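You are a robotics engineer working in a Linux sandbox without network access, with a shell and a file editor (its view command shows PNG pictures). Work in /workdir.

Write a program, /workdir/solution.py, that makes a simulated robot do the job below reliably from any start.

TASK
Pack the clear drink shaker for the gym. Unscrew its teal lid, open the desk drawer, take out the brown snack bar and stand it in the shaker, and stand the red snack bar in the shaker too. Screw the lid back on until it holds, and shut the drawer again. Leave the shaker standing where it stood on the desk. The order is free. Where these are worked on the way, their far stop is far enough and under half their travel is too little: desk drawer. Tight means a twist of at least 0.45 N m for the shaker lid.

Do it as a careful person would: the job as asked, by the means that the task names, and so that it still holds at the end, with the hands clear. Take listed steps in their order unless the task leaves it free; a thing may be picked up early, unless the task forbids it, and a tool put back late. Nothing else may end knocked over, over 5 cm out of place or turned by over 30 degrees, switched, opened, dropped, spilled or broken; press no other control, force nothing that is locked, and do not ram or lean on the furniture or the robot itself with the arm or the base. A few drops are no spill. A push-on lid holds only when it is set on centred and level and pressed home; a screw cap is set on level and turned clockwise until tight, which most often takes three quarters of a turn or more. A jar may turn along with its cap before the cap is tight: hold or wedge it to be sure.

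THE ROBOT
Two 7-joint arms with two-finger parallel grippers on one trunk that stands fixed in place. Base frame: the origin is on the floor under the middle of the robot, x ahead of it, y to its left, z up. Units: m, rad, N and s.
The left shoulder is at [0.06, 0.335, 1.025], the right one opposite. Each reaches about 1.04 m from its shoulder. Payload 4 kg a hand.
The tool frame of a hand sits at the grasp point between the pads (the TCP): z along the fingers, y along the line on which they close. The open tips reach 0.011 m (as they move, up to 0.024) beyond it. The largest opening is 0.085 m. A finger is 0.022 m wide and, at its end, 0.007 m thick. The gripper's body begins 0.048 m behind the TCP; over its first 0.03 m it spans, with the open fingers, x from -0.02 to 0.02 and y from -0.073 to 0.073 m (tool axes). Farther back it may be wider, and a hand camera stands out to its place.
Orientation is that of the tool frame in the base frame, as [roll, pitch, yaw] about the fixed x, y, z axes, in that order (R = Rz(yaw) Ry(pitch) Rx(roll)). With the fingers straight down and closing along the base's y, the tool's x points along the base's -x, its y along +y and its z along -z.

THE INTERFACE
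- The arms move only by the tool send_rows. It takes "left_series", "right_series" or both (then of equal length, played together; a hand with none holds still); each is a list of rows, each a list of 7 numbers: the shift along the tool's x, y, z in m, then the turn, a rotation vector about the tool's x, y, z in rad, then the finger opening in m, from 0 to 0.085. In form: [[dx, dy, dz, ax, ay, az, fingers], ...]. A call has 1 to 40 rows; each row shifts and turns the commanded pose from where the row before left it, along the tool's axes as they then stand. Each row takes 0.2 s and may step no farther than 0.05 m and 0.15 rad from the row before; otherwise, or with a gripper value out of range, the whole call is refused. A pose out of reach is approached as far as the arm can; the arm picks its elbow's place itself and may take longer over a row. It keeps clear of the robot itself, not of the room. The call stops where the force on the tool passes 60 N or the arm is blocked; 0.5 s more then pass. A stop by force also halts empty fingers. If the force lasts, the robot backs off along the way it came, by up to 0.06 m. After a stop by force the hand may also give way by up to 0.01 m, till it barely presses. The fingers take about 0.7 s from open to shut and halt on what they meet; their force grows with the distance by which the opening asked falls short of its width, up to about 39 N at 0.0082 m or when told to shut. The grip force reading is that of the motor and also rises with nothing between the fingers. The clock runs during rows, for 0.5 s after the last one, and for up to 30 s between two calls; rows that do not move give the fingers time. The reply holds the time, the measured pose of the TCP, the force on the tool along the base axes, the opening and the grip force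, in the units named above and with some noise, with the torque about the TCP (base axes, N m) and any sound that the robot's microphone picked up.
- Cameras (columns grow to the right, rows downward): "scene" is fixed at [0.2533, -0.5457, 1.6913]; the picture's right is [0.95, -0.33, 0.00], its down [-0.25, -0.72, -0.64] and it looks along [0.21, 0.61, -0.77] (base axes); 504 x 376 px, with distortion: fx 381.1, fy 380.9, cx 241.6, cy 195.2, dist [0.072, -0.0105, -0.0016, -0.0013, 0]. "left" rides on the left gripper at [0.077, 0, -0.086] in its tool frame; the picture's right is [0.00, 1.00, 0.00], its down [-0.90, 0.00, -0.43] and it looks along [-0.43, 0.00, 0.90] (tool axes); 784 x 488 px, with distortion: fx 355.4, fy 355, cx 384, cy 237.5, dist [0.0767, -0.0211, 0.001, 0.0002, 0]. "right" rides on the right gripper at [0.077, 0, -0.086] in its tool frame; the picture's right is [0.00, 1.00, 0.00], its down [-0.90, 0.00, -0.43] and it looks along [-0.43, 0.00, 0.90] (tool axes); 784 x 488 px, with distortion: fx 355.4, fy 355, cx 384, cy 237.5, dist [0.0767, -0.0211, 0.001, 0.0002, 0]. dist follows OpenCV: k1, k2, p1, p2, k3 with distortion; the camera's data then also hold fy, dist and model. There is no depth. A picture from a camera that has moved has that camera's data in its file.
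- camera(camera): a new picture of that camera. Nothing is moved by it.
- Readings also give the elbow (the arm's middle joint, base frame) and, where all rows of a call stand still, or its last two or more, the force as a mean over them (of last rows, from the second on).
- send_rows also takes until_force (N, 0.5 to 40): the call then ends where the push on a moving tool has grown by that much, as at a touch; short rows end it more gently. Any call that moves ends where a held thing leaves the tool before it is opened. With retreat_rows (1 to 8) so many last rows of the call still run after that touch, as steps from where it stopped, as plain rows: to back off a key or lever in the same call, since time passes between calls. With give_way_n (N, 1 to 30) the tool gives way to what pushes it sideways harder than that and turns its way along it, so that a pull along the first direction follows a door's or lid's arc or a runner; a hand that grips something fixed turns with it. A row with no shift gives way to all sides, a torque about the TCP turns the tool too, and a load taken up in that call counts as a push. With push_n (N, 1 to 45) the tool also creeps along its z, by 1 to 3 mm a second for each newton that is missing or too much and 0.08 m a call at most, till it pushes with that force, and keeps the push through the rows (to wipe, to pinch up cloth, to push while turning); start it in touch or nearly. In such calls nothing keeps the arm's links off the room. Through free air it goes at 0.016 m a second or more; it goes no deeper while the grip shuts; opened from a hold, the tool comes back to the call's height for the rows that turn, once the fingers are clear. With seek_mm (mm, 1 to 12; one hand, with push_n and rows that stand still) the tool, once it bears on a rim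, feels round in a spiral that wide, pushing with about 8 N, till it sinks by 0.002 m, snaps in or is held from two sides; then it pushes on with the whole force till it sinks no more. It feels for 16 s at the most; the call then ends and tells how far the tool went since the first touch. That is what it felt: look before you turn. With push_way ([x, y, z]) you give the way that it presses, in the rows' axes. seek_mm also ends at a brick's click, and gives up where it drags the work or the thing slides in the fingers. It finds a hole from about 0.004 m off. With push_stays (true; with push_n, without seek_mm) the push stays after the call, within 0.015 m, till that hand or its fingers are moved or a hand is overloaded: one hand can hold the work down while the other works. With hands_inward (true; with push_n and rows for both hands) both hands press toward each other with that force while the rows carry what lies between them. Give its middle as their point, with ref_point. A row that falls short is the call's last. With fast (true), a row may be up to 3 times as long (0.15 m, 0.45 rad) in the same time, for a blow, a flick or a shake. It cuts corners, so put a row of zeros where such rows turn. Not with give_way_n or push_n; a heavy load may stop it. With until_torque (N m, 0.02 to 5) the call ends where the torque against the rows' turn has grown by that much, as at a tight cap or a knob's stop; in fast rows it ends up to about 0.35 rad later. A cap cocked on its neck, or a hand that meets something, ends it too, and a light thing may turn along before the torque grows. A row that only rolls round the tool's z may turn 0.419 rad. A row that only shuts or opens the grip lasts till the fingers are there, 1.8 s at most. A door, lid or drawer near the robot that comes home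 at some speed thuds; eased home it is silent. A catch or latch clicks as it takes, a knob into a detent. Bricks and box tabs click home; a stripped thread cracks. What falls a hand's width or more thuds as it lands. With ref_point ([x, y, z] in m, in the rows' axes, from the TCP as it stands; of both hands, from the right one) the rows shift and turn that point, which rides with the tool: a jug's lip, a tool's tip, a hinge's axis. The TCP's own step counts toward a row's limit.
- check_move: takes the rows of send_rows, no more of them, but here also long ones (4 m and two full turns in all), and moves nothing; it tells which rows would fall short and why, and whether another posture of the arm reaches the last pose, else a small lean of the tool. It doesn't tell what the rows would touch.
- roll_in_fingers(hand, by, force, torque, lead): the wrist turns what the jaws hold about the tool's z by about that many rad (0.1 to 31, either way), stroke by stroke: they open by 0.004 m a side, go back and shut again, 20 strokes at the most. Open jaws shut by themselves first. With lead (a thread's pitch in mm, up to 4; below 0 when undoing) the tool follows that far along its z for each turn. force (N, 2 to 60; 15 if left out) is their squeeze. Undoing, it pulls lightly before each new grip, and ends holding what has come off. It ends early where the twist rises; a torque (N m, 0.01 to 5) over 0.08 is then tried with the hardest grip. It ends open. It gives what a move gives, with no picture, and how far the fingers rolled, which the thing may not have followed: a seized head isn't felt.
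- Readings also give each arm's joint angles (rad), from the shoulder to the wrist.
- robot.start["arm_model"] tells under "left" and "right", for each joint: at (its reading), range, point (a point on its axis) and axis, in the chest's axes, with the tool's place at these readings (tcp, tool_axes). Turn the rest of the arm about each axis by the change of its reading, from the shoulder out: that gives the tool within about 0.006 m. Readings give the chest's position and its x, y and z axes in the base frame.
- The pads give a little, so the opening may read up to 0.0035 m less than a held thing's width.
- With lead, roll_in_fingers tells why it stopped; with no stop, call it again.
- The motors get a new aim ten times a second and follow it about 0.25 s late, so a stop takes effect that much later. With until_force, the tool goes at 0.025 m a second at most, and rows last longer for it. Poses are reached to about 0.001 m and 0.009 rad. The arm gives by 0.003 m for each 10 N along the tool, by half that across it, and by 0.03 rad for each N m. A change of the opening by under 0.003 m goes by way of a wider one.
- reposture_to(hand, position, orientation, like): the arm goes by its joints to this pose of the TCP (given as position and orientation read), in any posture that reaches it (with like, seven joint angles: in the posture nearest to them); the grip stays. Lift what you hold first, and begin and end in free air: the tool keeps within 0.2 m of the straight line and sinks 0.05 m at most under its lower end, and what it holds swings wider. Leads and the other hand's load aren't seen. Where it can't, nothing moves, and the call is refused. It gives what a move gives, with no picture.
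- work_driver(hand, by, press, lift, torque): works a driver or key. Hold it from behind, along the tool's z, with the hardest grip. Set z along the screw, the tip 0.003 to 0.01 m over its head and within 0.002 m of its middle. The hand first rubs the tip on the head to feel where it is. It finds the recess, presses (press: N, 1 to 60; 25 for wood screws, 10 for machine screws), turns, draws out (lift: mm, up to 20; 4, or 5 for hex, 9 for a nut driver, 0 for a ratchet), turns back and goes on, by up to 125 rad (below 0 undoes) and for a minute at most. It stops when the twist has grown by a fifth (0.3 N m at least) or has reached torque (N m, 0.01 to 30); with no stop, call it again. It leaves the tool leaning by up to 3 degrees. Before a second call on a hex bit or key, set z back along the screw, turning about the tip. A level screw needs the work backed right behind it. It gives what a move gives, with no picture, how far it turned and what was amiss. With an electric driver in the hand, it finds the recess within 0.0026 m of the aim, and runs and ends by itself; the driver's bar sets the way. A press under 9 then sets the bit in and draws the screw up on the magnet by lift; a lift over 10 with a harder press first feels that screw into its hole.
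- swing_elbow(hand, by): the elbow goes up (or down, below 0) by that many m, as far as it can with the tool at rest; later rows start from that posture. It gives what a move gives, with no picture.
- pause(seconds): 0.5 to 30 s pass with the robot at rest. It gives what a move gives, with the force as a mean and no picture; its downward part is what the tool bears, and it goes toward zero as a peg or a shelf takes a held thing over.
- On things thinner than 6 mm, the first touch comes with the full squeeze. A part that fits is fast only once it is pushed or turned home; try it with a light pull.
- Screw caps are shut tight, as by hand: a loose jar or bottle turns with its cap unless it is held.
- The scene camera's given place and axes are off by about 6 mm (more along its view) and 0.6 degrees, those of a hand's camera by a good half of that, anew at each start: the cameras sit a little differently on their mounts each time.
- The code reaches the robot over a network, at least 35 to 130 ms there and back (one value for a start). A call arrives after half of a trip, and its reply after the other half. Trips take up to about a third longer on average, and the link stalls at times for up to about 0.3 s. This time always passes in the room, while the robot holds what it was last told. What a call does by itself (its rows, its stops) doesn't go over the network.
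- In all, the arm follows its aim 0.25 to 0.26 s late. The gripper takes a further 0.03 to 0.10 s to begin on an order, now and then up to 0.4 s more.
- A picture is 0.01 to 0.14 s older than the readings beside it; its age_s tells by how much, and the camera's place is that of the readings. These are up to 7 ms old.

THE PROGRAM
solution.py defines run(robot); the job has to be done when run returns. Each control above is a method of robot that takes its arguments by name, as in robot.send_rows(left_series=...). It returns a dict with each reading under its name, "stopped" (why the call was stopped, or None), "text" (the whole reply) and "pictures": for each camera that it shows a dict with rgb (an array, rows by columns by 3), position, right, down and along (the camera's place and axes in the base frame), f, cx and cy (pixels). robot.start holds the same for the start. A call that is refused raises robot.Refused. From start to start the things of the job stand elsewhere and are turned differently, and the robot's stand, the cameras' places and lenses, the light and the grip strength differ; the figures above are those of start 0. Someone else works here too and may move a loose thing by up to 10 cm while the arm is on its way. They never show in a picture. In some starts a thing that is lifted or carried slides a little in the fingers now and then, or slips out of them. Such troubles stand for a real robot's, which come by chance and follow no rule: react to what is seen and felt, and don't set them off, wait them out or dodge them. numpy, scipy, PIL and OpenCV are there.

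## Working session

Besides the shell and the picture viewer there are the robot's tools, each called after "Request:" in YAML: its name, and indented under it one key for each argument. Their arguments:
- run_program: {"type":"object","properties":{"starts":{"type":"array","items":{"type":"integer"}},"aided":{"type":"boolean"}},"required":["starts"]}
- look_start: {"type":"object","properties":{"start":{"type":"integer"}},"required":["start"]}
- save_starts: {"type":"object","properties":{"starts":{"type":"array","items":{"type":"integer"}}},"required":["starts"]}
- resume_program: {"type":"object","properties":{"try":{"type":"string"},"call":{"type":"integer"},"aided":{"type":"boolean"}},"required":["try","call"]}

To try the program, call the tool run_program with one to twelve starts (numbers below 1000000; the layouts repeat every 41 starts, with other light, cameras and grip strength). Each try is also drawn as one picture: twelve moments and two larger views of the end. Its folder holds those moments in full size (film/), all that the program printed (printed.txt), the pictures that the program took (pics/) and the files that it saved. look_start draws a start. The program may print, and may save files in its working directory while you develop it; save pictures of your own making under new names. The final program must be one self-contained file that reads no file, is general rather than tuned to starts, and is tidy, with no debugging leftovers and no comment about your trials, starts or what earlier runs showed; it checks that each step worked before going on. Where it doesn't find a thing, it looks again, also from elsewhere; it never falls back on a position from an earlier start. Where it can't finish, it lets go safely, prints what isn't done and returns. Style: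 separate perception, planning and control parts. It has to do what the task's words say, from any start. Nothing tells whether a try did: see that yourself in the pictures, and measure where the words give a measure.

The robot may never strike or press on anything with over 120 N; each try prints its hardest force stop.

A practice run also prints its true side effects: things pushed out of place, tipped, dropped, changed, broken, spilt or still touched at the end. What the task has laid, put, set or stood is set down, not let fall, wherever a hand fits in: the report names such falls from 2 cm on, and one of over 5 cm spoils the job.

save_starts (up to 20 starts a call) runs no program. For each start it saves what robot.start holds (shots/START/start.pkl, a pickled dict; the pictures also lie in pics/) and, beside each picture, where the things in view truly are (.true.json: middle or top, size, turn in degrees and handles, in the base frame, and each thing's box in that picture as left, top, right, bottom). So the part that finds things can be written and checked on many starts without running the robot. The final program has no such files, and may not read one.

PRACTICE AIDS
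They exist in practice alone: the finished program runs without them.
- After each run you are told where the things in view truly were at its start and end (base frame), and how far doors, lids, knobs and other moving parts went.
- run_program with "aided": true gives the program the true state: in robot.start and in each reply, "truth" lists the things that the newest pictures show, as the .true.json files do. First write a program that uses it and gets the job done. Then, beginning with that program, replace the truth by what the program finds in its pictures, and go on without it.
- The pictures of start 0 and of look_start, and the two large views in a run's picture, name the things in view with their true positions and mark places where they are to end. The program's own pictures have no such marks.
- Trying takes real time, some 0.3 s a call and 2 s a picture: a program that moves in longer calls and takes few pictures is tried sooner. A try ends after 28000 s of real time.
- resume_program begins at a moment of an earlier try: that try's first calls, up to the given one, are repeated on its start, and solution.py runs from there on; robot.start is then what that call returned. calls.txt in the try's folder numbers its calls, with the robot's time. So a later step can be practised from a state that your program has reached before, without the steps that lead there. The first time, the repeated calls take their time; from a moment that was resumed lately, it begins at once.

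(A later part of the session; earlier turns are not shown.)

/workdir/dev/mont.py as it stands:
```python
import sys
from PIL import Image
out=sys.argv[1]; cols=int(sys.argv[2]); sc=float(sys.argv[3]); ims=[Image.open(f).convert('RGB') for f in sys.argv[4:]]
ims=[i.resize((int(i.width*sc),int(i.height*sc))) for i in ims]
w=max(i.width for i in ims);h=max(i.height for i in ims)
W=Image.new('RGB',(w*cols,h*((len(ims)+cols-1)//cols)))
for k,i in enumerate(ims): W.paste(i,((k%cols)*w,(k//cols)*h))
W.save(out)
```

Request:
run_program:
  starts: [411,415,419,423,427,431,435,439,443,447]

```text
start 411: the program ran to its end; ended at 836 s after 415 calls; force stops 0; side effects: none; picture: runs/061_start411/film.png
truly, at the start (base frame, m): drink shaker middle [0.995, -0.027, 0.864], turned -72.0 degrees; desk drawer middle [0.895, -0.241, 0.661], slid to 0.0 (shut 0.0, open 0.3); snack bar middle [0.859, -0.173, 0.79], turned 100.0 degrees
truly, at the end (base frame, m): drink shaker middle [0.992, -0.033, 0.864], turned -71.0 degrees; desk drawer middle [0.895, -0.241, 0.661], slid to 0.0 (shut 0.0, open 0.3); snack bar middle [1.009, -0.028, 0.846], turned -104.0 degrees; snack bar middle [0.991, -0.043, 0.844], turned -119.0 degrees
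truly, parts that move: desk drawer slides from 0 (shut) to 300 (open) mm: 0 at the start, 0 to 300 on the way, 0 at the end; laptop lid turns from 0 (shut) to 125 (open) degrees: -0 at the start, -0 to -0 on the way, -0 at the end
All done.

start 415: the program ran to its end; ended at 1111 s after 536 calls; force stops 0; side effects: none; picture: runs/061_start415/film.png
truly, at the start (base frame, m): drink shaker middle [0.86, 0.247, 0.864], turned 65.0 degrees; desk drawer middle [0.895, 0.059, 0.661], slid to 0.0 (shut 0.0, open 0.3); snack bar middle [1.002, 0.161, 0.79], turned -63.0 degrees
truly, at the end (base frame, m): drink shaker middle [0.863, 0.247, 0.864], turned 68.0 degrees; desk drawer middle [0.895, 0.059, 0.661], slid to 0.0 (shut 0.0, open 0.3); snack bar middle [0.879, 0.253, 0.846], turned -101.0 degrees; snack bar middle [0.861, 0.236, 0.844], turned -116.0 degrees
truly, parts that move: desk drawer slides from 0 (shut) to 300 (open) mm: 0 at the start, 0 to 300 on the way, 0 at the end; desk lamp switch slides from 0 (shut) to 4 (open) mm: -0 at the start, -0 to -0 on the way, -0 at the end; laptop lid turns from 0 (shut) to 125 (open) degrees: -0 at the start, -0 to -0 on the way, -0 at the end
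Trouble: the red bar left the right hand.
All done.

start 419: the program ran to its end; ended at 836 s after 419 calls; force stops 0; side effects: none; picture: runs/061_start419/film.png
truly, at the start (base frame, m): drink shaker middle [0.854, -0.093, 0.864], turned -124.0 degrees; desk drawer middle [0.845, 0.059, 0.661], slid to 0.0 (shut 0.0, open 0.3); snack bar middle [0.924, 0.071, 0.79], turned 9.0 degrees
truly, at the end (base frame, m): drink shaker middle [0.847, -0.097, 0.864], turned -124.0 degrees; desk drawer middle [0.845, 0.059, 0.661], slid to 0.0 (shut 0.0, open 0.3); snack bar middle [0.848, -0.084, 0.845], turned 72.0 degrees; snack bar middle [0.842, -0.107, 0.844], turned 72.0 degrees
truly, parts that move: desk drawer slides from 0 (shut) to 300 (open) mm: 0 at the start, 0 to 300 on the way, 0 at the end; laptop lid turns from 0 (shut) to 125 (open) degrees: -0 at the start, -0 to -0 on the way, -0 at the end; desk lamp switch slides from 0 (shut) to 4 (open) mm: -0 at the start, -0 to -0 on the way, -0 at the end
All done.

start 423: the program ran to its end; ended at 807 s after 407 calls; force stops 0; side effects: none; picture: runs/061_start423/film.png
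truly, at the start (base frame, m): drink shaker middle [0.647, 0.298, 0.864], turned 9.0 degrees; desk drawer middle [0.745, 0.009, 0.661], slid to 0.0 (shut 0.0, open 0.3); snack bar middle [0.87, -0.229, 0.79], turned 17.0 degrees; shaker lid middle [0.647, 0.298, 0.941], turned 9.0 degrees
truly, at the end (base frame, m): drink shaker middle [0.647, 0.298, 0.864], turned 12.0 degrees; desk drawer middle [0.745, 0.009, 0.661], slid to 0.0 (shut 0.0, open 0.3); snack bar middle [0.657, 0.289, 0.843], turned 135.0 degrees; snack bar middle [0.64, 0.303, 0.843], turned -45.0 degrees; shaker lid middle [0.647, 0.298, 0.941], turned 48.0 degrees
truly, parts that move: desk drawer slides from 0 (shut) to 300 (open) mm: 0 at the start, 0 to 300 on the way, 0 at the end; laptop lid turns from 0 (shut) to 125 (open) degrees: -0 at the start, -0 to -0 on the way, -0 at the end; desk lamp switch slides from 0 (shut) to 4 (open) mm: -0 at the start, -0 to -0 on the way, -0 at the end
All done.

start 427: the program ran to its end; ended at 746 s after 384 calls; force stops 0; side effects: none; picture: runs/061_start427/film.png
truly, at the start (base frame, m): drink shaker middle [0.755, 0.189, 0.864], turned -94.0 degrees; desk drawer middle [0.845, 0.109, 0.661], slid to 0.0 (shut 0.0, open 0.3); snack bar middle [0.951, 0.122, 0.79], turned 158.0 degrees; shaker lid middle [0.755, 0.189, 0.941], turned -94.0 degrees
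truly, at the end (base frame, m): drink shaker middle [0.755, 0.186, 0.864], turned -94.0 degrees; desk drawer middle [0.845, 0.109, 0.661], slid to 0.0 (shut 0.0, open 0.3); snack bar middle [0.76, 0.197, 0.844], turned -122.0 degrees; snack bar middle [0.75, 0.178, 0.845], turned -125.0 degrees
truly, parts that move: desk drawer slides from 0 (shut) to 300 (open) mm: 0 at the start, 0 to 300 on the way, 0 at the end; laptop lid turns from 0 (shut) to 125 (open) degrees: -0 at the start, -0 to -0 on the way, -0 at the end; desk lamp switch slides from 0 (shut) to 4 (open) mm: -0 at the start, -0 to -0 on the way, -0 at the end
All done.

start 431: the program ran to its end; ended at 881 s after 428 calls; force stops 0; side effects: none; picture: runs/061_start431/film.png
truly, at the start (base frame, m): drink shaker middle [0.902, 0.203, 0.864], turned -143.0 degrees; desk drawer middle [0.745, 0.109, 0.661], slid to 0.0 (shut 0.0, open 0.3); snack bar middle [0.795, -0.013, 0.79], turned 118.0 degrees
truly, at the end (base frame, m): drink shaker middle [0.904, 0.203, 0.864], turned -143.0 degrees; desk drawer middle [0.745, 0.109, 0.661], slid to 0.0 (shut 0.0, open 0.3); snack bar middle [0.905, 0.215, 0.843], turned -98.0 degrees; snack bar middle [0.902, 0.193, 0.843], turned -98.0 degrees
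truly, parts that move: desk drawer slides from 0 (shut) to 300 (open) mm: 0 at the start, 0 to 300 on the way, 0 at the end; laptop lid turns from 0 (shut) to 125 (open) degrees: -0 at the start, -0 to -0 on the way, -0 at the end; desk lamp switch slides from 0 (shut) to 4 (open) mm: -0 at the start, -0 to -0 on the way, -0 at the end
All done.

start 435: the program ran to its end; ended at 876 s after 434 calls; force stops 0; side effects: none; picture: runs/061_start435/film.png
truly, at the start (base frame, m): drink shaker middle [0.791, 0.27, 0.864], turned 176.0 degrees; desk drawer middle [0.895, 0.059, 0.661], slid to 0.0 (shut 0.0, open 0.3); snack bar middle [0.802, -0.25, 0.79], turned 59.0 degrees; shaker lid middle [0.791, 0.27, 0.941], turned 176.0 degrees
truly, at the end (base frame, m): drink shaker middle [0.795, 0.268, 0.864], turned -167.0 degrees; desk drawer middle [0.895, 0.059, 0.661], slid to 0.0 (shut 0.0, open 0.3); snack bar middle [0.812, 0.273, 0.846], turned -46.0 degrees; snack bar middle [0.788, 0.279, 0.844], turned -42.0 degrees
truly, parts that move: desk drawer slides from 0 (shut) to 300 (open) mm: 0 at the start, 0 to 300 on the way, 0 at the end; desk lamp switch slides from 0 (shut) to 4 (open) mm: -0 at the start, -0 to -0 on the way, -0 at the end; laptop lid turns from 0 (shut) to 125 (open) degrees: -0 at the start, -0 to -0 on the way, -0 at the end
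Trouble: the red bar left the right hand.
All done.

start 439: the program ran to its end; ended at 806 s after 403 calls; force stops 0; side effects: none; picture: runs/061_start439/film.png
truly, at the start (base frame, m): drink shaker middle [0.87, 0.133, 0.864], turned -12.0 degrees; desk drawer middle [0.845, 0.009, 0.661], slid to 0.0 (shut 0.0, open 0.3); snack bar middle [0.907, -0.17, 0.79], turned -23.0 degrees
truly, at the end (base frame, m): drink shaker middle [0.873, 0.131, 0.864], turned -12.0 degrees; desk drawer middle [0.845, 0.009, 0.661], slid to 0.0 (shut 0.0, open 0.3); snack bar middle [0.856, 0.125, 0.846], turned 95.0 degrees; snack bar middle [0.865, 0.147, 0.846], turned -77.0 degrees
truly, parts that move: desk drawer slides from 0 (shut) to 300 (open) mm: 0 at the start, 0 to 300 on the way, 0 at the end; laptop lid turns from 0 (shut) to 125 (open) degrees: -0 at the start, -0 to -0 on the way, -0 at the end; desk lamp switch slides from 0 (shut) to 4 (open) mm: -0 at the start, -0 to -0 on the way, -0 at the end
All done.

start 443: the program ran to its end; ended at 1458 s after 687 calls; force stops 0; side effects: none; picture: runs/061_start443/film.png
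truly, at the start (base frame, m): drink shaker middle [0.986, 0.243, 0.864], turned -141.0 degrees; desk drawer middle [0.895, 0.059, 0.661], slid to 0.0 (shut 0.0, open 0.3); snack bar middle [0.922, -0.11, 0.79], turned 158.0 degrees
truly, at the end (base frame, m): drink shaker middle [0.988, 0.239, 0.864], turned -140.0 degrees; desk drawer middle [0.895, 0.059, 0.661], slid to 0.0 (shut 0.0, open 0.3); snack bar middle [0.989, 0.252, 0.843], turned 82.0 degrees; snack bar middle [0.987, 0.23, 0.843], turned 85.0 degrees
truly, parts that move: desk drawer slides from 0 (shut) to 300 (open) mm: 0 at the start, 0 to 300 on the way, 0 at the end; laptop lid turns from 0 (shut) to 125 (open) degrees: -0 at the start, -0 to -0 on the way, -0 at the end; desk lamp switch slides from 0 (shut) to 4 (open) mm: -0 at the start, -0 to -0 on the way, -0 at the end
Trouble: the lid does not find the neck.
Trouble: the left hand fell short of its goal.
All done.

start 447: the program ran to its end; ended at 815 s after 413 calls; force stops 0; side effects: none; picture: runs/061_start447/film.png
truly, at the start (base frame, m): drink shaker middle [0.738, 0.185, 0.864], turned -31.0 degrees; desk drawer middle [0.732, 0.25, 0.661], slid to 0.0 (shut 0.0, open 0.3); snack bar middle [0.839, 0.268, 0.79], turned -45.0 degrees
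truly, at the end (base frame, m): drink shaker middle [0.738, 0.182, 0.864], turned -37.0 degrees; desk drawer middle [0.732, 0.25, 0.661], slid to 0.0 (shut 0.0, open 0.3); snack bar middle [0.745, 0.193, 0.845], turned -124.0 degrees; snack bar middle [0.733, 0.175, 0.844], turned 52.0 degrees
truly, parts that move: desk drawer slides from 0 (shut) to 300 (open) mm: 0 at the start, 0 to 300 on the way, 0 at the end; laptop lid turns from 0 (shut) to 125 (open) degrees: -0 at the start, -0 to -0 on the way, -0 at the end
All done.
```

```bash
cd /workdir; cmp solution.py runs/061_start443/solution.py && cp solution.py final_v2.py && echo "solution.py is the one tried"; cat > dev/lids <<'E'
#!/bin/bash
# last picture of the held shaker in each try of a run
cd /workdir; F=; for d in runs/$1_start*; do F="$F $d/pics/$(ls $d/pics | grep png | sort -n | tail -3 | head -1)"; done; echo $F | tr ' ' '\n' | cut -d/ -f2,4 | tr '\n' ' '; python dev/mont.py /tmp/m.png 4 0.45 $F
E
chmod +x dev/lids; dev/lids 061; echo; dev/pl 061_start443 30; echo; head -3 runs/061_start443/calls.txt | cut -c1-200
```

```text
solution.py is the one tried
061_start411/427_right.png 061_start415/548_left.png 061_start419/427_right.png 061_start423/411_right.png 061_start427/388_right.png 061_start431/436_left.png 061_start435/443_left.png 061_start439/409_left.png 061_start443/707_left.png 061_start447/423_right.png 
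223 468.0 264_left;232 492.1 274_right;234 493.2 276_right;242 507.1 284_right;246 515.5 289_right;250 526.1 293_right;255 539.7 298_right;259 549.0 303_right;264 559.5 308_left;267 564.7 311_left;268 564.9 312_right;271 572.8 316_left;274 578.4 319_left;281 597.2 326_right;285 606.9 331_scene;291 623.7 337_left;298 638.3 344_left;303 651.8 350_left;306 657.2 353_left;309 662.5 356_left;315 676.9 363_right;317 680.0 365_right;321 687.9 369_left;322 688.0 370_right;325 695.8 373_right;334 719.6 383_left;342 741.9 391_right;346 751.6 396_scene;351 766.3 401_left;359 781.0 409_left;364 789.8 414_left;369 803.4 420_left;372 808.8 423_left;375 814.0 426_left;381 828.5 432_right;383 831.6 434_right;392 852.2 444_left;401 870.6 453_left;403 871.7 455_left;405 872.9 457_left;456 953.0 510_left;458 955.5 512_left;461 960.5 515_left;465 972.6 519_left;468 979.5 523_left;470 982.8 525_right;481 1009.7 536_left;494 1041.0 550_right;496 1042.1 552_right;507 1064.7 563_left;509 1067.0 565_left;512 1072.0 568_left;516 1082.5 572_left;519 1089.4 576_left;523 1096.6 580_left;530 1122.7 587_left;537 1147.9 595_left;544 1173.2 602_left;551 1180.8 609_left;568 1224.7 627_right;570 1225.8 629_right;581 1248.4 640_left;583 1250.7 642_left;586 1255.7 645_left;590 1265.6 649_left;598 1279.6 660_left;604 1294.2 666_left;611 1312.5 673_left;614 1320.4 676_left;644 1367.4 707_left;684 1457.7 748_left;685 1457.9 749_right;
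1 3.8 s reposture_to
2 7.1 s reposture_to
3 10.3 s reposture_to
```

View /tmp/m.png

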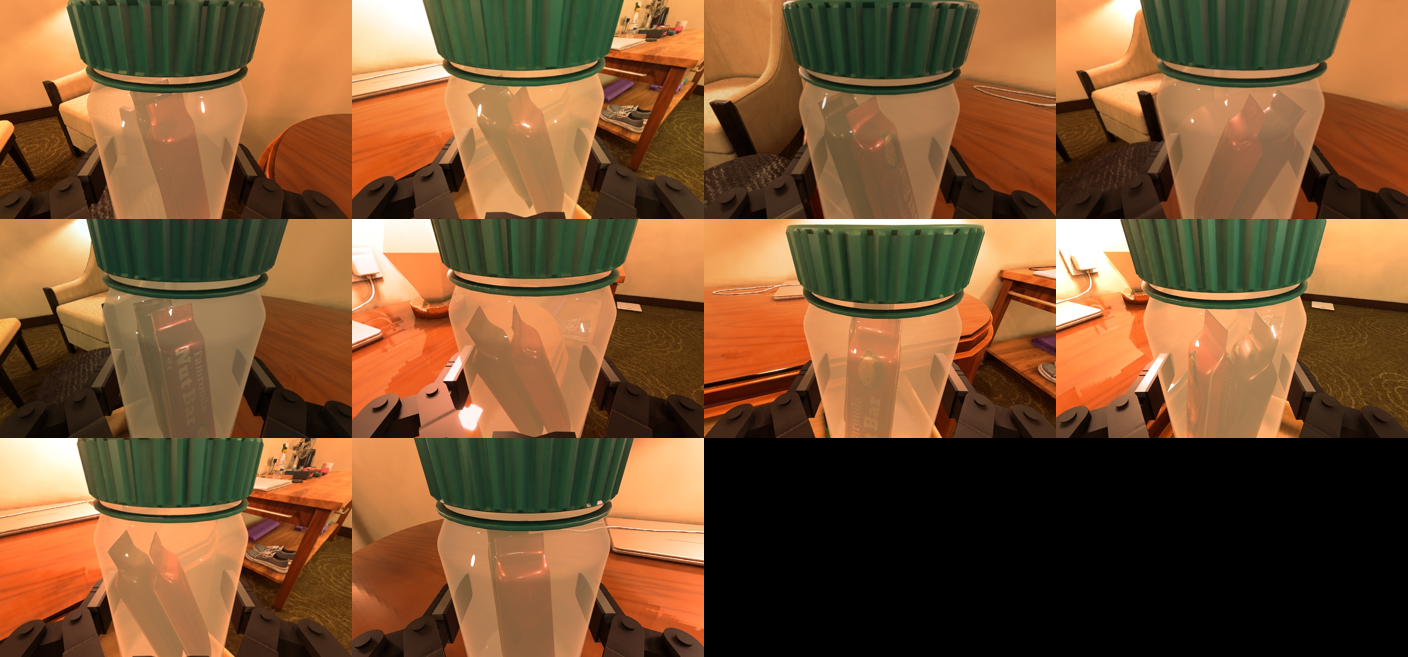

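```bash
cd /workdir; P=runs/061_start443/pics; python dev/mont.py /tmp/m.png 4 0.45 $P/572_left.png $P/580_left.png $P/587_left.png $P/595_left.png $P/602_left.png $P/609_left.png $P/645_left.png $P/649_left.png $P/660_left.png $P/666_left.png $P/673_left.png $P/676_left.png; sed -n '519,567p' runs/061_start443/calls.txt | awk '{printf "%s:%s:%s ",$1,$2,substr($4,1,4)}'; echo; sed -n '586,686p' runs/061_start443/calls.txt | awk '{printf "%s:%s:%s ",$1,$2,substr($4,1,4)}'; cat dev/stub.py | head -30; ls dev | grep -i -E 'repl|res'
```

```text
519:1089.4:came 520:1091.6:send 521:1093.0:send 522:1096.5:send 523:1096.6:came 524:1099.0:send 525:1099.8:send 526:1101.2:send 527:1104.4:send 528:1105.8:send 529:1122.6:send 530:1122.7:came 531:1125.2:send 532:1126.2:send 533:1127.6:send 534:1130.8:send 535:1132.2:send 536:1147.8:send 537:1147.9:came 538:1150.3:send 539:1151.1:send 540:1152.5:send 541:1155.5:send 542:1156.9:send 543:1173.1:send 544:1173.2:came 545:1175.5:send 546:1176.7:repo 547:1178.3:repo 548:1179.1:send 549:1179.9:repo 550:1180.7:send 551:1180.8:came 552:1187.5:send 553:1189.6:send 554:1191.7:send 555:1192.8:send 556:1195.0:send 557:1196.8:send 558:1200.2:repo 559:1203.5:repo 560:1206.8:repo 561:1209.2:repo 562:1213.1:send 563:1214.3:send 564:1216.1:send 565:1219.2:repo 566:1223.8:repo 567:1224.6:send 
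586:1255.7:came 587:1257.5:send 588:1259.5:send 589:1265.5:send 590:1265.6:came 591:1268.4:repo 592:1270.8:repo 593:1272.4:repo 594:1274.0:repo 595:1275.6:repo 596:1277.2:repo 597:1279.5:repo 598:1279.6:came 599:1281.7:send 600:1283.1:send 601:1285.9:send 602:1287.3:send 603:1294.1:send 604:1294.2:came 605:1296.9:send 606:1298.3:send 607:1302.3:repo 608:1305.6:repo 609:1308.9:repo 610:1312.4:send 611:1312.5:came 612:1316.8:repo 613:1320.3:repo 614:1320.4:came 615:1322.6:send 616:1325.6:send 617:1327.3:send 618:1331.5:send 619:1332.7:send 620:1336.9:send 621:1337.7:send 622:1338.9:send 623:1343.1:send 624:1344.1:send 625:1345.1:send 626:1346.3:send 627:1347.3:send 628:1348.3:send 629:1349.4:send 630:1350.4:send 631:1351.6:send 632:1352.6:send 633:1353.6:send 634:1354.6:send 635:1355.6:send 636:1356.6:send 637:1357.6:send 638:1358.6:send 639:1360.0:send 640:1361.4:send 641:1364.0:repo 642:1366.5:repo 643:1367.3:send 644:1367.4:came 645:1375.1:send 646:1377.2:send 647:1378.6:send 648:1379.8:send 649:1382.0:send 650:1383.6:send 651:1387.0:repo 652:1390.4:repo 653:1393.7:repo 654:1395.7:send 655:1397.9:repo 656:1400.1:repo 657:1400.9:send 658:1403.9:send 659:1405.5:send 660:1408.9:send 661:1410.7:send 662:1412.1:send 663:1414.3:repo 664:1416.4:repo 665:1418.4:send 666:1421.1:repo 667:1423.5:repo 668:1425.9:repo 669:1428.2:repo 670:1429.0:send 671:1432.1:send 672:1432.9:send 673:1434.3:send 674:1436.9:send 675:1443.7:send 676:1444.9:send 677:1445.9:send 678:1446.9:send 679:1448.9:repo 680:1451.4:repo 681:1453.8:repo 682:1456.2:repo 683:1457.7:send 684:1457.7:came 685:1457.9:came 
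class TView:
    def __init__(s,truth): s.truth=truth
def tget(views,name,pred=lambda t:True):
    for v in views:
        for t in v.truth or []:
            if t['name']==name and pred(t): return t
class TrueEyes:
    def __init__(s,pics): pass
    def view(s,name,picture,*a,**k): return TView(LAST['truth'])
    def desk(s,views):
        d=tget(views,'desk drawer'); return pose([*d['centre'][:2],0],turn([0,0,heading(-np.array(d['axis']))]))
    def shaker(s,views,room,capped,near=None):
        t=tget(views,'drink shaker'); return t and pose([*t['centre'][:2],.78])
    def lid(s,views,room,near=None):
        t=tget(views,'shaker lid'); return t and pose([*t['centre'][:2],.78])
    def bar(s,views,room,name,surface,near=None):
        t=tget(views,TNAME[name],lambda t:abs(t['centre'][2]-surface-.01)<.025 and t['size'][0]>.1)
        if t is None: return None
        y=deg(t['yaw'])
        if near is not None: y=heading(near[:3,0])+wrap(y-heading(near[:3,0]),np.pi)
        return pose([*t['centre'][:2],surface+.0105],turn([0,0,y]))
Eyes=TrueEyes
```

View /tmp/m.png

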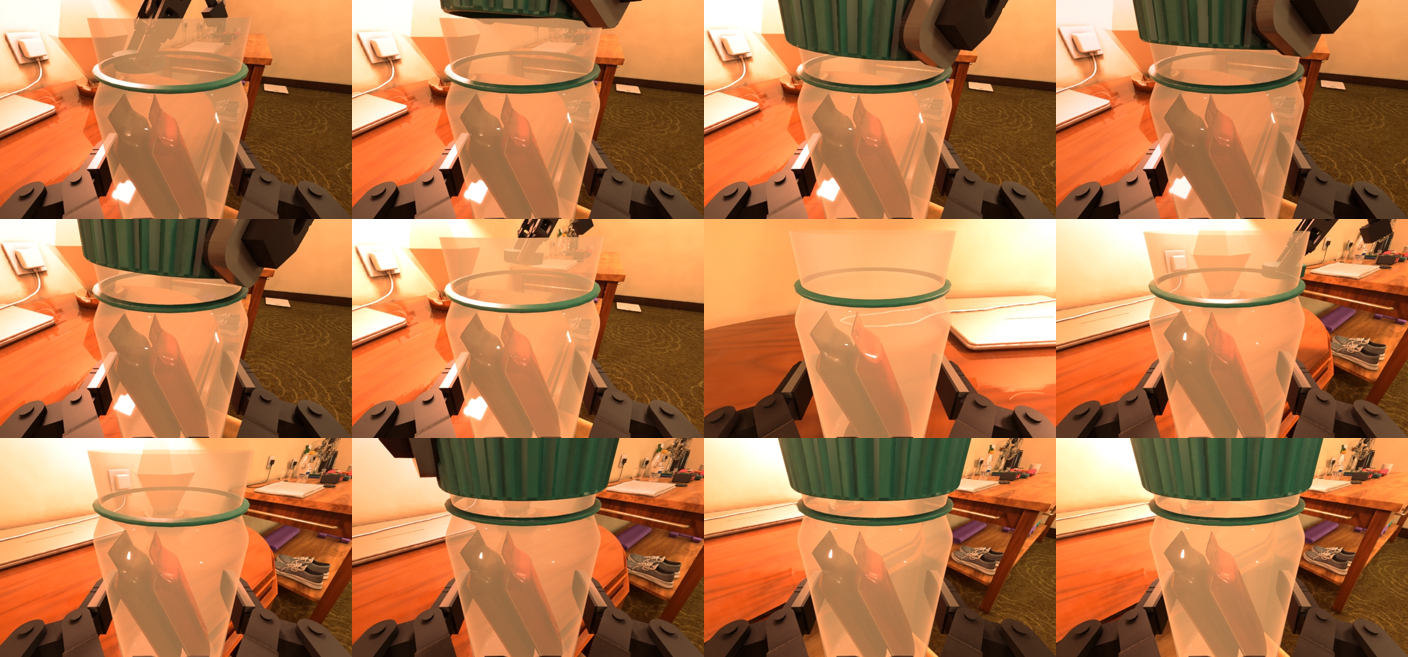

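Request:
run_program:
  starts: [453,457,461,465,469,473,477,481,485,489]

```text
start 453: the program ran to its end; ended at 882 s after 421 calls; force stops 0; side effects: none; picture: runs/062_start453/film.png
truly, at the start (base frame, m): drink shaker middle [0.813, 0.327, 0.864], turned -10.0 degrees; desk drawer middle [0.845, 0.009, 0.661], slid to 0.0 (shut 0.0, open 0.3); snack bar middle [0.917, -0.014, 0.79], turned -68.0 degrees
truly, at the end (base frame, m): drink shaker middle [0.82, 0.329, 0.864], turned -9.0 degrees; desk drawer middle [0.845, 0.009, 0.661], slid to 0.0 (shut 0.0, open 0.3); snack bar middle [0.825, 0.342, 0.843], turned 68.0 degrees; snack bar middle [0.816, 0.321, 0.843], turned 67.0 degrees
truly, parts that move: desk drawer slides from 0 (shut) to 300 (open) mm: 0 at the start, 0 to 300 on the way, 0 at the end; desk lamp switch slides from 0 (shut) to 4 (open) mm: -0 at the start, -0 to -0 on the way, -0 at the end; laptop lid turns from 0 (shut) to 125 (open) degrees: -0 at the start, -0 to -0 on the way, -0 at the end
All done.

start 457: the program ran to its end; ended at 1066 s after 538 calls; force stops 0; side effects: none; picture: runs/062_start457/film.png
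truly, at the start (base frame, m): drink shaker middle [0.798, 0.286, 0.864], turned -83.0 degrees; desk drawer middle [0.845, 0.009, 0.661], slid to 0.0 (shut 0.0, open 0.3); snack bar middle [0.761, -0.206, 0.79], turned -151.0 degrees
truly, at the end (base frame, m): drink shaker middle [0.799, 0.288, 0.864], turned -72.0 degrees; desk drawer middle [0.845, 0.009, 0.661], slid to 0.0 (shut 0.0, open 0.3); snack bar middle [0.786, 0.3, 0.846], turned -108.0 degrees; snack bar middle [0.793, 0.277, 0.844], turned 82.0 degrees
truly, parts that move: desk drawer slides from 0 (shut) to 300 (open) mm: 0 at the start, 0 to 300 on the way, 0 at the end; desk lamp switch slides from 0 (shut) to 4 (open) mm: -0 at the start, -0 to -0 on the way, -0 at the end; laptop lid turns from 0 (shut) to 125 (open) degrees: -0 at the start, -0 to -0 on the way, -0 at the end
Trouble: the red bar left the left hand.
Trouble: the lid left the left hand.
Trouble: the lid is not to be seen.
Trouble: the lid is not to be seen.
Trouble: the lid is not to be seen.
Trouble: the lid is not to be seen.
Not done: screw the lid on.

start 461: the program ran to its end; ended at 900 s after 438 calls; force stops 0; side effects: none; picture: runs/062_start461/film.png
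truly, at the start (base frame, m): drink shaker middle [0.694, 0.389, 0.864], turned -121.0 degrees; desk drawer middle [0.662, 0.25, 0.661], slid to 0.0 (shut 0.0, open 0.3); snack bar middle [0.841, 0.192, 0.79], turned -15.0 degrees
truly, at the end (base frame, m): drink shaker middle [0.696, 0.387, 0.864], turned -131.0 degrees; desk drawer middle [0.662, 0.25, 0.661], slid to 0.0 (shut 0.0, open 0.3); snack bar middle [0.703, 0.398, 0.843], turned 52.0 degrees; snack bar middle [0.691, 0.379, 0.843], turned 52.0 degrees; shaker lid middle [0.696, 0.387, 0.941], turned -133.0 degrees
truly, parts that move: desk drawer slides from 0 (shut) to 300 (open) mm: 0 at the start, 0 to 223.8 on the way, 0 at the end; laptop lid turns from 0 (shut) to 125 (open) degrees: -0 at the start, -0 to -0 on the way, -0 at the end
All done.

start 465: the program ran to its end; ended at 800 s after 405 calls; force stops 0; side effects: none; picture: runs/062_start465/film.png
truly, at the start (base frame, m): drink shaker middle [0.972, 0.185, 0.864], turned 34.0 degrees; desk drawer middle [0.945, 0.109, 0.661], slid to 0.0 (shut 0.0, open 0.3); snack bar middle [0.837, -0.073, 0.79], turned 141.0 degrees
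truly, at the end (base frame, m): drink shaker middle [0.976, 0.184, 0.864], turned 35.0 degrees; desk drawer middle [0.945, 0.109, 0.661], slid to 0.0 (shut 0.0, open 0.3); snack bar middle [0.983, 0.193, 0.844], turned 62.0 degrees; snack bar middle [0.974, 0.173, 0.844], turned -106.0 degrees
truly, parts that move: desk drawer slides from 0 (shut) to 300 (open) mm: 0 at the start, 0 to 300 on the way, 0 at the end; laptop lid turns from 0 (shut) to 125 (open) degrees: -0 at the start, -0 to -0 on the way, -0 at the end; desk lamp switch slides from 0 (shut) to 4 (open) mm: -0 at the start, -0 to -0 on the way, -0 at the end
All done.

start 469: the program ran to its end; ended at 860 s after 441 calls; force stops 0; side effects: none; picture: runs/062_start469/film.png
truly, at the start (base frame, m): drink shaker middle [0.795, 0.15, 0.864], turned -89.0 degrees; desk drawer middle [0.845, 0.009, 0.661], slid to 0.0 (shut 0.0, open 0.3); snack bar middle [0.995, 0.073, 0.79], turned -83.0 degrees
truly, at the end (base frame, m): drink shaker middle [0.797, 0.149, 0.864], turned -89.0 degrees; desk drawer middle [0.845, 0.009, 0.661], slid to 0.0 (shut 0.0, open 0.3); snack bar middle [0.803, 0.137, 0.845], turned -60.0 degrees; snack bar middle [0.794, 0.156, 0.844], turned 121.0 degrees
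truly, parts that move: desk drawer slides from 0 (shut) to 300 (open) mm: 0 at the start, 0 to 300 on the way, 0 at the end; laptop lid turns from 0 (shut) to 125 (open) degrees: -0 at the start, -0 to -0 on the way, -0 at the end; desk lamp switch slides from 0 (shut) to 4 (open) mm: -0 at the start, -0 to -0 on the way, -0 at the end
All done.

start 473: the program ran to its end; ended at 845 s after 431 calls; force stops 0; side effects: none; picture: runs/062_start473/film.png
truly, at the start (base frame, m): drink shaker middle [0.729, 0.191, 0.864], turned -175.0 degrees; desk drawer middle [0.845, 0.109, 0.661], slid to 0.0 (shut 0.0, open 0.3); snack bar middle [0.939, 0.111, 0.79], turned 148.0 degrees; shaker lid middle [0.729, 0.191, 0.941], turned -175.0 degrees
truly, at the end (base frame, m): drink shaker middle [0.728, 0.19, 0.864], turned 179.0 degrees; desk drawer middle [0.845, 0.109, 0.661], slid to -0.0 (shut 0.0, open 0.3); snack bar middle [0.737, 0.197, 0.842], turned 34.0 degrees; snack bar middle [0.72, 0.183, 0.843], turned -147.0 degrees
truly, parts that move: desk drawer slides from 0 (shut) to 300 (open) mm: 0 at the start, 0 to 300 on the way, -0 at the end; laptop lid turns from 0 (shut) to 125 (open) degrees: -0 at the start, -0 to -0 on the way, -0 at the end; desk lamp switch slides from 0 (shut) to 4 (open) mm: -0 at the start, -0 to -0 on the way, -0 at the end
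All done.

start 477: the program ran to its end; ended at 777 s after 391 calls; force stops 0; side effects: none; picture: runs/062_start477/film.png
truly, at the start (base frame, m): drink shaker middle [0.888, 0.156, 0.864], turned -7.0 degrees; desk drawer middle [0.945, 0.059, 0.661], slid to 0.0 (shut 0.0, open 0.3); snack bar middle [0.854, 0.013, 0.79], turned -155.0 degrees
truly, at the end (base frame, m): drink shaker middle [0.892, 0.153, 0.864], turned -10.0 degrees; desk drawer middle [0.945, 0.059, 0.661], slid to 0.0 (shut 0.0, open 0.3); snack bar middle [0.909, 0.159, 0.847], turned -43.0 degrees; snack bar middle [0.885, 0.164, 0.845], turned 131.0 degrees
truly, parts that move: desk drawer slides from 0 (shut) to 300 (open) mm: 0 at the start, 0 to 300 on the way, 0 at the end; laptop lid turns from 0 (shut) to 125 (open) degrees: -0 at the start, -0 to -0 on the way, -0 at the end; desk lamp switch slides from 0 (shut) to 4 (open) mm: -0 at the start, -0 to -0 on the way, -0 at the end
All done.

start 481: the program ran to its end; ended at 1435 s after 688 calls; force stops 0; side effects: snack bar on the floor; picture: runs/062_start481/film.png
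truly, at the start (base frame, m): drink shaker middle [0.86, 0.235, 0.864], turned -152.0 degrees; desk drawer middle [0.803, 0.25, 0.661], slid to 0.0 (shut 0.0, open 0.3); snack bar middle [0.856, 0.414, 0.79], turned 144.0 degrees
truly, at the end (base frame, m): drink shaker middle [0.861, 0.231, 0.864], turned -161.0 degrees; desk drawer middle [0.803, 0.25, 0.661], slid to 0.0 (shut 0.0, open 0.3); snack bar middle [0.861, 0.23, 0.838], turned -51.0 degrees; snack bar middle [0.816, -0.216, 0.01], turned -177.0 degrees
truly, parts that move: desk drawer slides from 0 (shut) to 300 (open) mm: 0 at the start, 0 to 300 on the way, 0 at the end; laptop lid turns from 0 (shut) to 125 (open) degrees: -0 at the start, -0 to -0 on the way, -0 at the end
Trouble: the shaker could not be gripped.
Trouble: the red bar left the right hand.
Trouble: the red bar is not to be seen.
Trouble: the red bar is not to be seen.
Trouble: the red bar is not to be seen.
Trouble: the red bar is not to be seen.
Not done: pack the red bar.

start 485: the program ran to its end; ended at 829 s after 420 calls; force stops 0; side effects: none; picture: runs/062_start485/film.png
truly, at the start (base frame, m): drink shaker middle [0.839, 0.205, 0.864], turned 7.0 degrees; desk drawer middle [0.895, -0.041, 0.661], slid to 0.0 (shut 0.0, open 0.3); snack bar middle [0.839, -0.065, 0.79], turned 14.0 degrees
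truly, at the end (base frame, m): drink shaker middle [0.843, 0.203, 0.864], turned 18.0 degrees; desk drawer middle [0.895, -0.041, 0.661], slid to 0.0 (shut 0.0, open 0.3); snack bar middle [0.825, 0.198, 0.846], turned -93.0 degrees; snack bar middle [0.835, 0.22, 0.846], turned -73.0 degrees
truly, parts that move: desk drawer slides from 0 (shut) to 300 (open) mm: 0 at the start, 0 to 300 on the way, 0 at the end; desk lamp switch slides from 0 (shut) to 4 (open) mm: -0 at the start, -0 to -0 on the way, -0 at the end; laptop lid turns from 0 (shut) to 125 (open) degrees: -0 at the start, -0 to -0 on the way, -0 at the end
All done.

start 489: the program ran to its end; ended at 933 s after 457 calls; force stops 0; side effects: none; picture: runs/062_start489/film.png
truly, at the start (base frame, m): drink shaker middle [0.677, 0.218, 0.864], turned 153.0 degrees; desk drawer middle [0.745, 0.109, 0.661], slid to 0.0 (shut 0.0, open 0.3); snack bar middle [0.825, 0.13, 0.79], turned 53.0 degrees; shaker lid middle [0.677, 0.218, 0.941], turned 153.0 degrees
truly, at the end (base frame, m): drink shaker middle [0.682, 0.217, 0.864], turned 158.0 degrees; desk drawer middle [0.745, 0.109, 0.661], slid to 0.0 (shut 0.0, open 0.3); snack bar middle [0.668, 0.206, 0.846], turned 97.0 degrees; snack bar middle [0.677, 0.23, 0.844], turned -69.0 degrees; shaker lid middle [0.682, 0.217, 0.941], turned -90.0 degrees
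truly, parts that move: desk drawer slides from 0 (shut) to 300 (open) mm: 0 at the start, 0 to 300 on the way, 0 at the end; desk lamp switch slides from 0 (shut) to 4 (open) mm: -0 at the start, -0 to -0 on the way, -0 at the end; laptop lid turns from 0 (shut) to 125 (open) degrees: -0 at the start, -0 to -0 on the way, -0 at the end
All done.
```

```bash
cd /workdir; dev/pl 062_start457 30; echo; echo; dev/pl 062_start481 1 90; ls runs/062_start457/film
```

```text
245 494.5 288_right;255 519.1 299_right;257 520.2 301_right;313 619.8 361_left;315 621.9 363_left;318 626.9 366_left;322 636.8 371_left;325 642.0 374_left;327 644.0 376_right;338 670.7 388_left;349 694.1 399_left;351 695.2 401_left;363 719.2 414_right;365 721.2 416_right;368 726.1 419_right;372 732.6 423_right;378 744.3 430_right;393 777.1 445_left;397 783.6 450_left;398 783.7 451_right;402 792.9 455_left;404 796.2 457_left;407 802.1 460_left;414 820.3 467_right;418 829.5 472_scene;419 829.8 473_left;420 829.8 474_right;421 830.1 475_left;422 830.2 476_right;426 838.3 480_right;433 855.3 487_left;440 873.7 495_right;444 882.9 499_scene;445 883.1 500_left;446 883.2 501_right;447 883.6 502_left;448 883.7 503_right;452 891.8 507_right;459 908.5 514_left;466 926.7 521_right;470 936.0 526_scene;471 936.3 527_left;472 936.3 528_right;473 936.7 529_left;474 936.8 530_right;478 945.1 534_right;485 962.0 541_left;492 980.3 548_right;496 989.5 553_scene;497 989.7 554_left;498 989.8 555_right;530 1055.4 588_left;531 1055.5 589_right;534 1061.3 592_left;

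11 32.8 016_left;12 32.9 017_right;13 34.0 018_left;14 34.1 019_right;15 34.6 020_left;16 34.6 021_right;45 99.8 060_left;47 101.9 062_left;50 106.8 066_left;56 119.8 074_left;59 127.5 078_left;84 181.3 108_left;104 229.5 132_left;105 229.6 133_right;110 236.8 139_left;112 237.9 141_left;149 302.6 182_left;158 323.6 192_left;161 329.8 196_left;170 349.9 206_left;179 370.6 216_left;182 376.8 219_left;191 396.8 229_left;200 416.9 239_left;203 423.1 242_left;213 444.2 253_left;222 464.3 263_left;225 470.6 266_left;235 491.6 277_left;244 511.7 287_left;247 518.0 290_left;257 541.0 301_right;259 544.4 303_right;266 563.3 310_left;269 567.9 314_left;277 589.1 322_right;280 594.6 325_right;283 601.0 329_left;284 601.1 330_right;287 608.1 333_left;290 612.8 336_left;296 628.6 342_right;300 637.8 347_scene;303 647.9 350_right;305 651.3 352_right;312 670.0 359_left;315 674.6 363_left;323 695.9 371_right;326 701.5 374_right;329 707.9 377_left;330 707.9 379_right;333 714.7 382_left;336 719.4 385_left;342 734.9 391_right;346 744.1 395_scene;349 753.7 398_right;351 757.4 400_right;358 776.1 407_left;361 780.8 410_left;369 802.1 419_right;372 807.6 422_right;375 814.0 425_left;376 814.1 426_right;379 820.9 429_left;382 825.5 432_left;388 841.4 439_right;392 850.6 443_scene;395 859.6 446_right;397 863.0 448_right;404 882.1 455_left;407 886.7 458_left;415 908.0 467_right;418 913.6 470_right;421 920.0 473_left;422 920.1 474_right;425 927.1 477_left;428 931.7 480_left;434 947.9 487_right;438 957.9 491_scene;441 967.6 494_right;457 1006.3 510_right;465 1022.3 519_right;467 1023.4 521_right;511 1101.0 566_right;513 1103.1 568_right;516 1107.9 571_right;520 1117.7 575_right;523 1124.3 579_right;530 1136.5 586_right;539 1150.8 595_right;00_0s.png
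01_39s.png
02_92s.png
03_138s.png
04_202s.png
05_315s.png
06_437s.png
07_671s.png
08_784s.png
09_874s.png
10_986s.png
11_1066s.png
```

View /workdir/runs/062_start457/film.png

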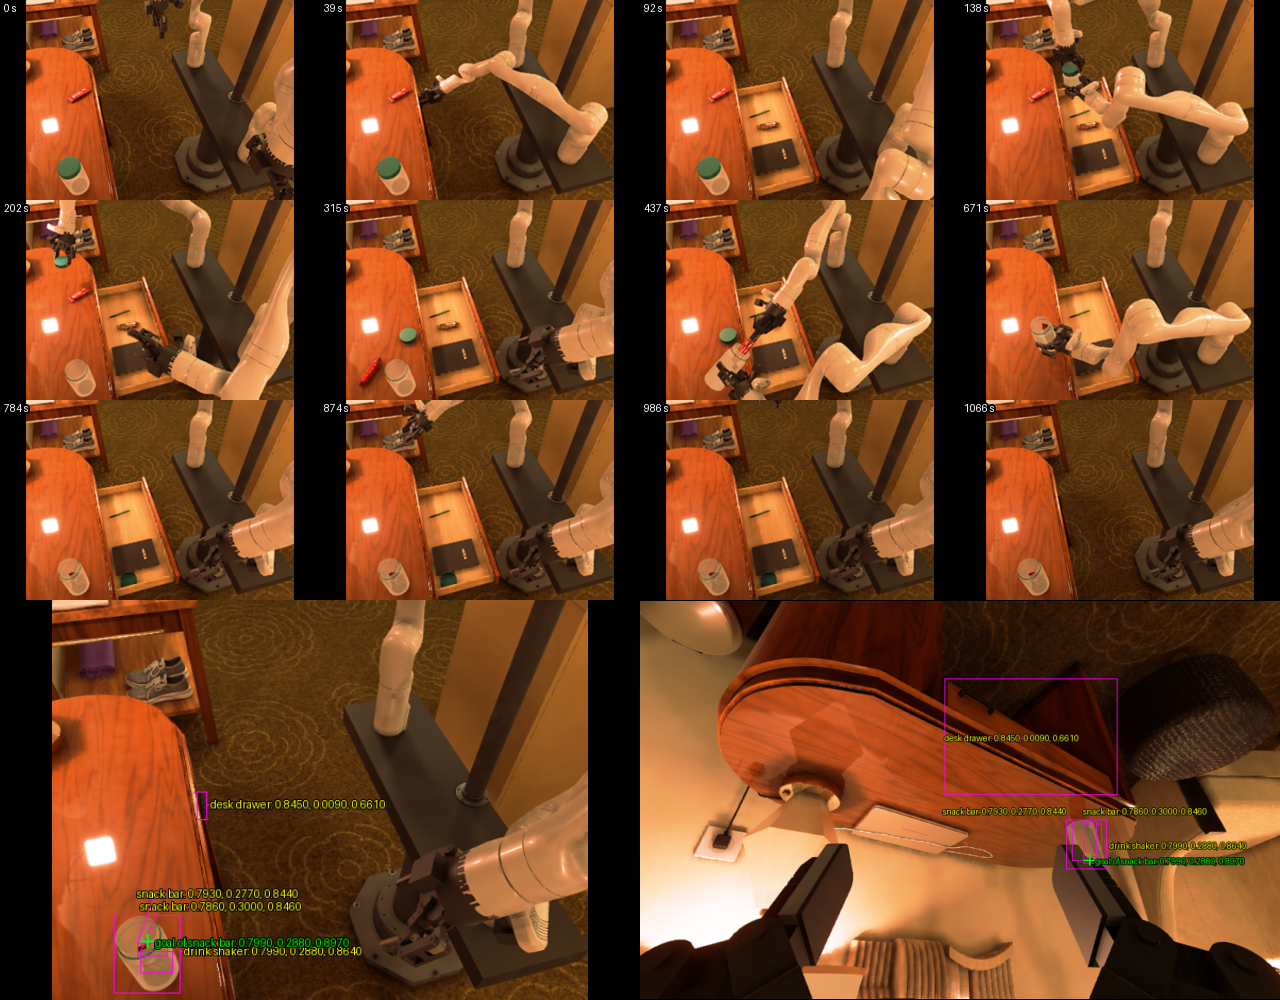

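View /workdir/runs/062_start481/film.png

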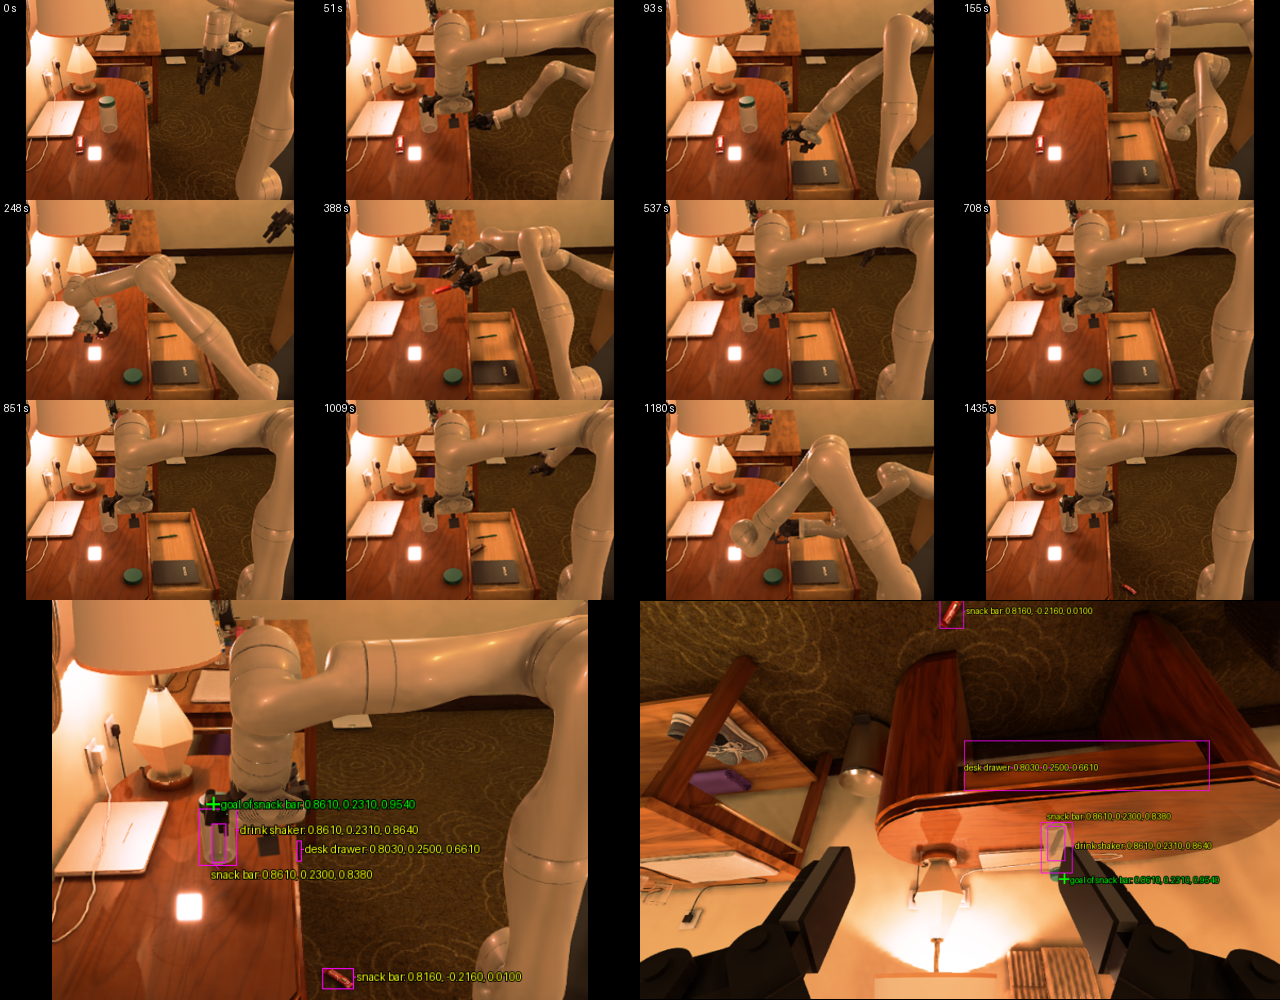

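```bash
cd /workdir; P=runs/062_start481/pics; Q=runs/062_start457/pics; python dev/mont.py /tmp/m.png 3 0.6 $P/182_left.png $P/192_left.png $P/196_left.png $Q/401_left.png $Q/423_right.png $Q/430_right.png $Q/445_left.png $Q/450_left.png $Q/451_right.png; sed -n '351,398p' runs/062_start457/calls.txt | awk '{printf "%s:%s:%s ",$1,$2,substr($4,1,4)}'; echo;  sed -n '244,258p' runs/062_start481/calls.txt | awk '{printf "%s:%s:%s ",$1,$2,substr($4,1,4)}'; echo; cat $P/182_left.json | tr -d ' \n' | cut -c1-600
```

```text
351:695.2:came 352:696.1:send 353:699.5:send 354:701.1:send 355:702.9:send 356:706.2:repo 357:707.7:send 358:711.0:repo 359:714.0:repo 360:716.5:repo 361:718.4:repo 362:719.1:send 363:719.2:came 364:721.2:send 365:721.2:came 366:722.3:send 367:726.0:send 368:726.1:came 369:727.7:send 370:729.8:send 371:732.6:send 372:732.6:came 373:736.1:repo 374:737.2:send 375:740.4:repo 376:743.5:repo 377:744.3:send 378:744.3:came 379:747.8:send 380:749.8:send 381:751.7:send 382:752.9:send 383:755.0:send 384:756.6:send 385:760.0:repo 386:763.2:repo 387:766.4:repo 388:768.9:send 389:771.0:repo 390:773.7:repo 391:776.3:repo 392:777.1:send 393:777.1:came 394:778.8:repo 395:781.6:repo 396:783.6:repo 397:783.6:came 398:783.7:came 
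244:511.7:came 245:514.9:repo 246:517.9:repo 247:518.0:came 248:521.1:repo 249:524.1:repo 250:526.7:repo 251:528.0:send 252:531.0:repo 253:534.0:repo 254:536.9:repo 255:539.5:repo 256:541.0:send 257:541.0:came 258:544.4:repo 
{"position":[0.623,0.2598,1.012],"right":[-0.1193,-0.9929,0.0014],"down":[-0.4782,0.0563,-0.8764],"along":[0.8702,-0.1052,-0.4815],"f":355.4,"cx":384.0,"cy":237.5,"fy":355.0,"dist":[0.0767,-0.0211,0.001,0.0002,0],"model":"radial","age_s":0.036}
```

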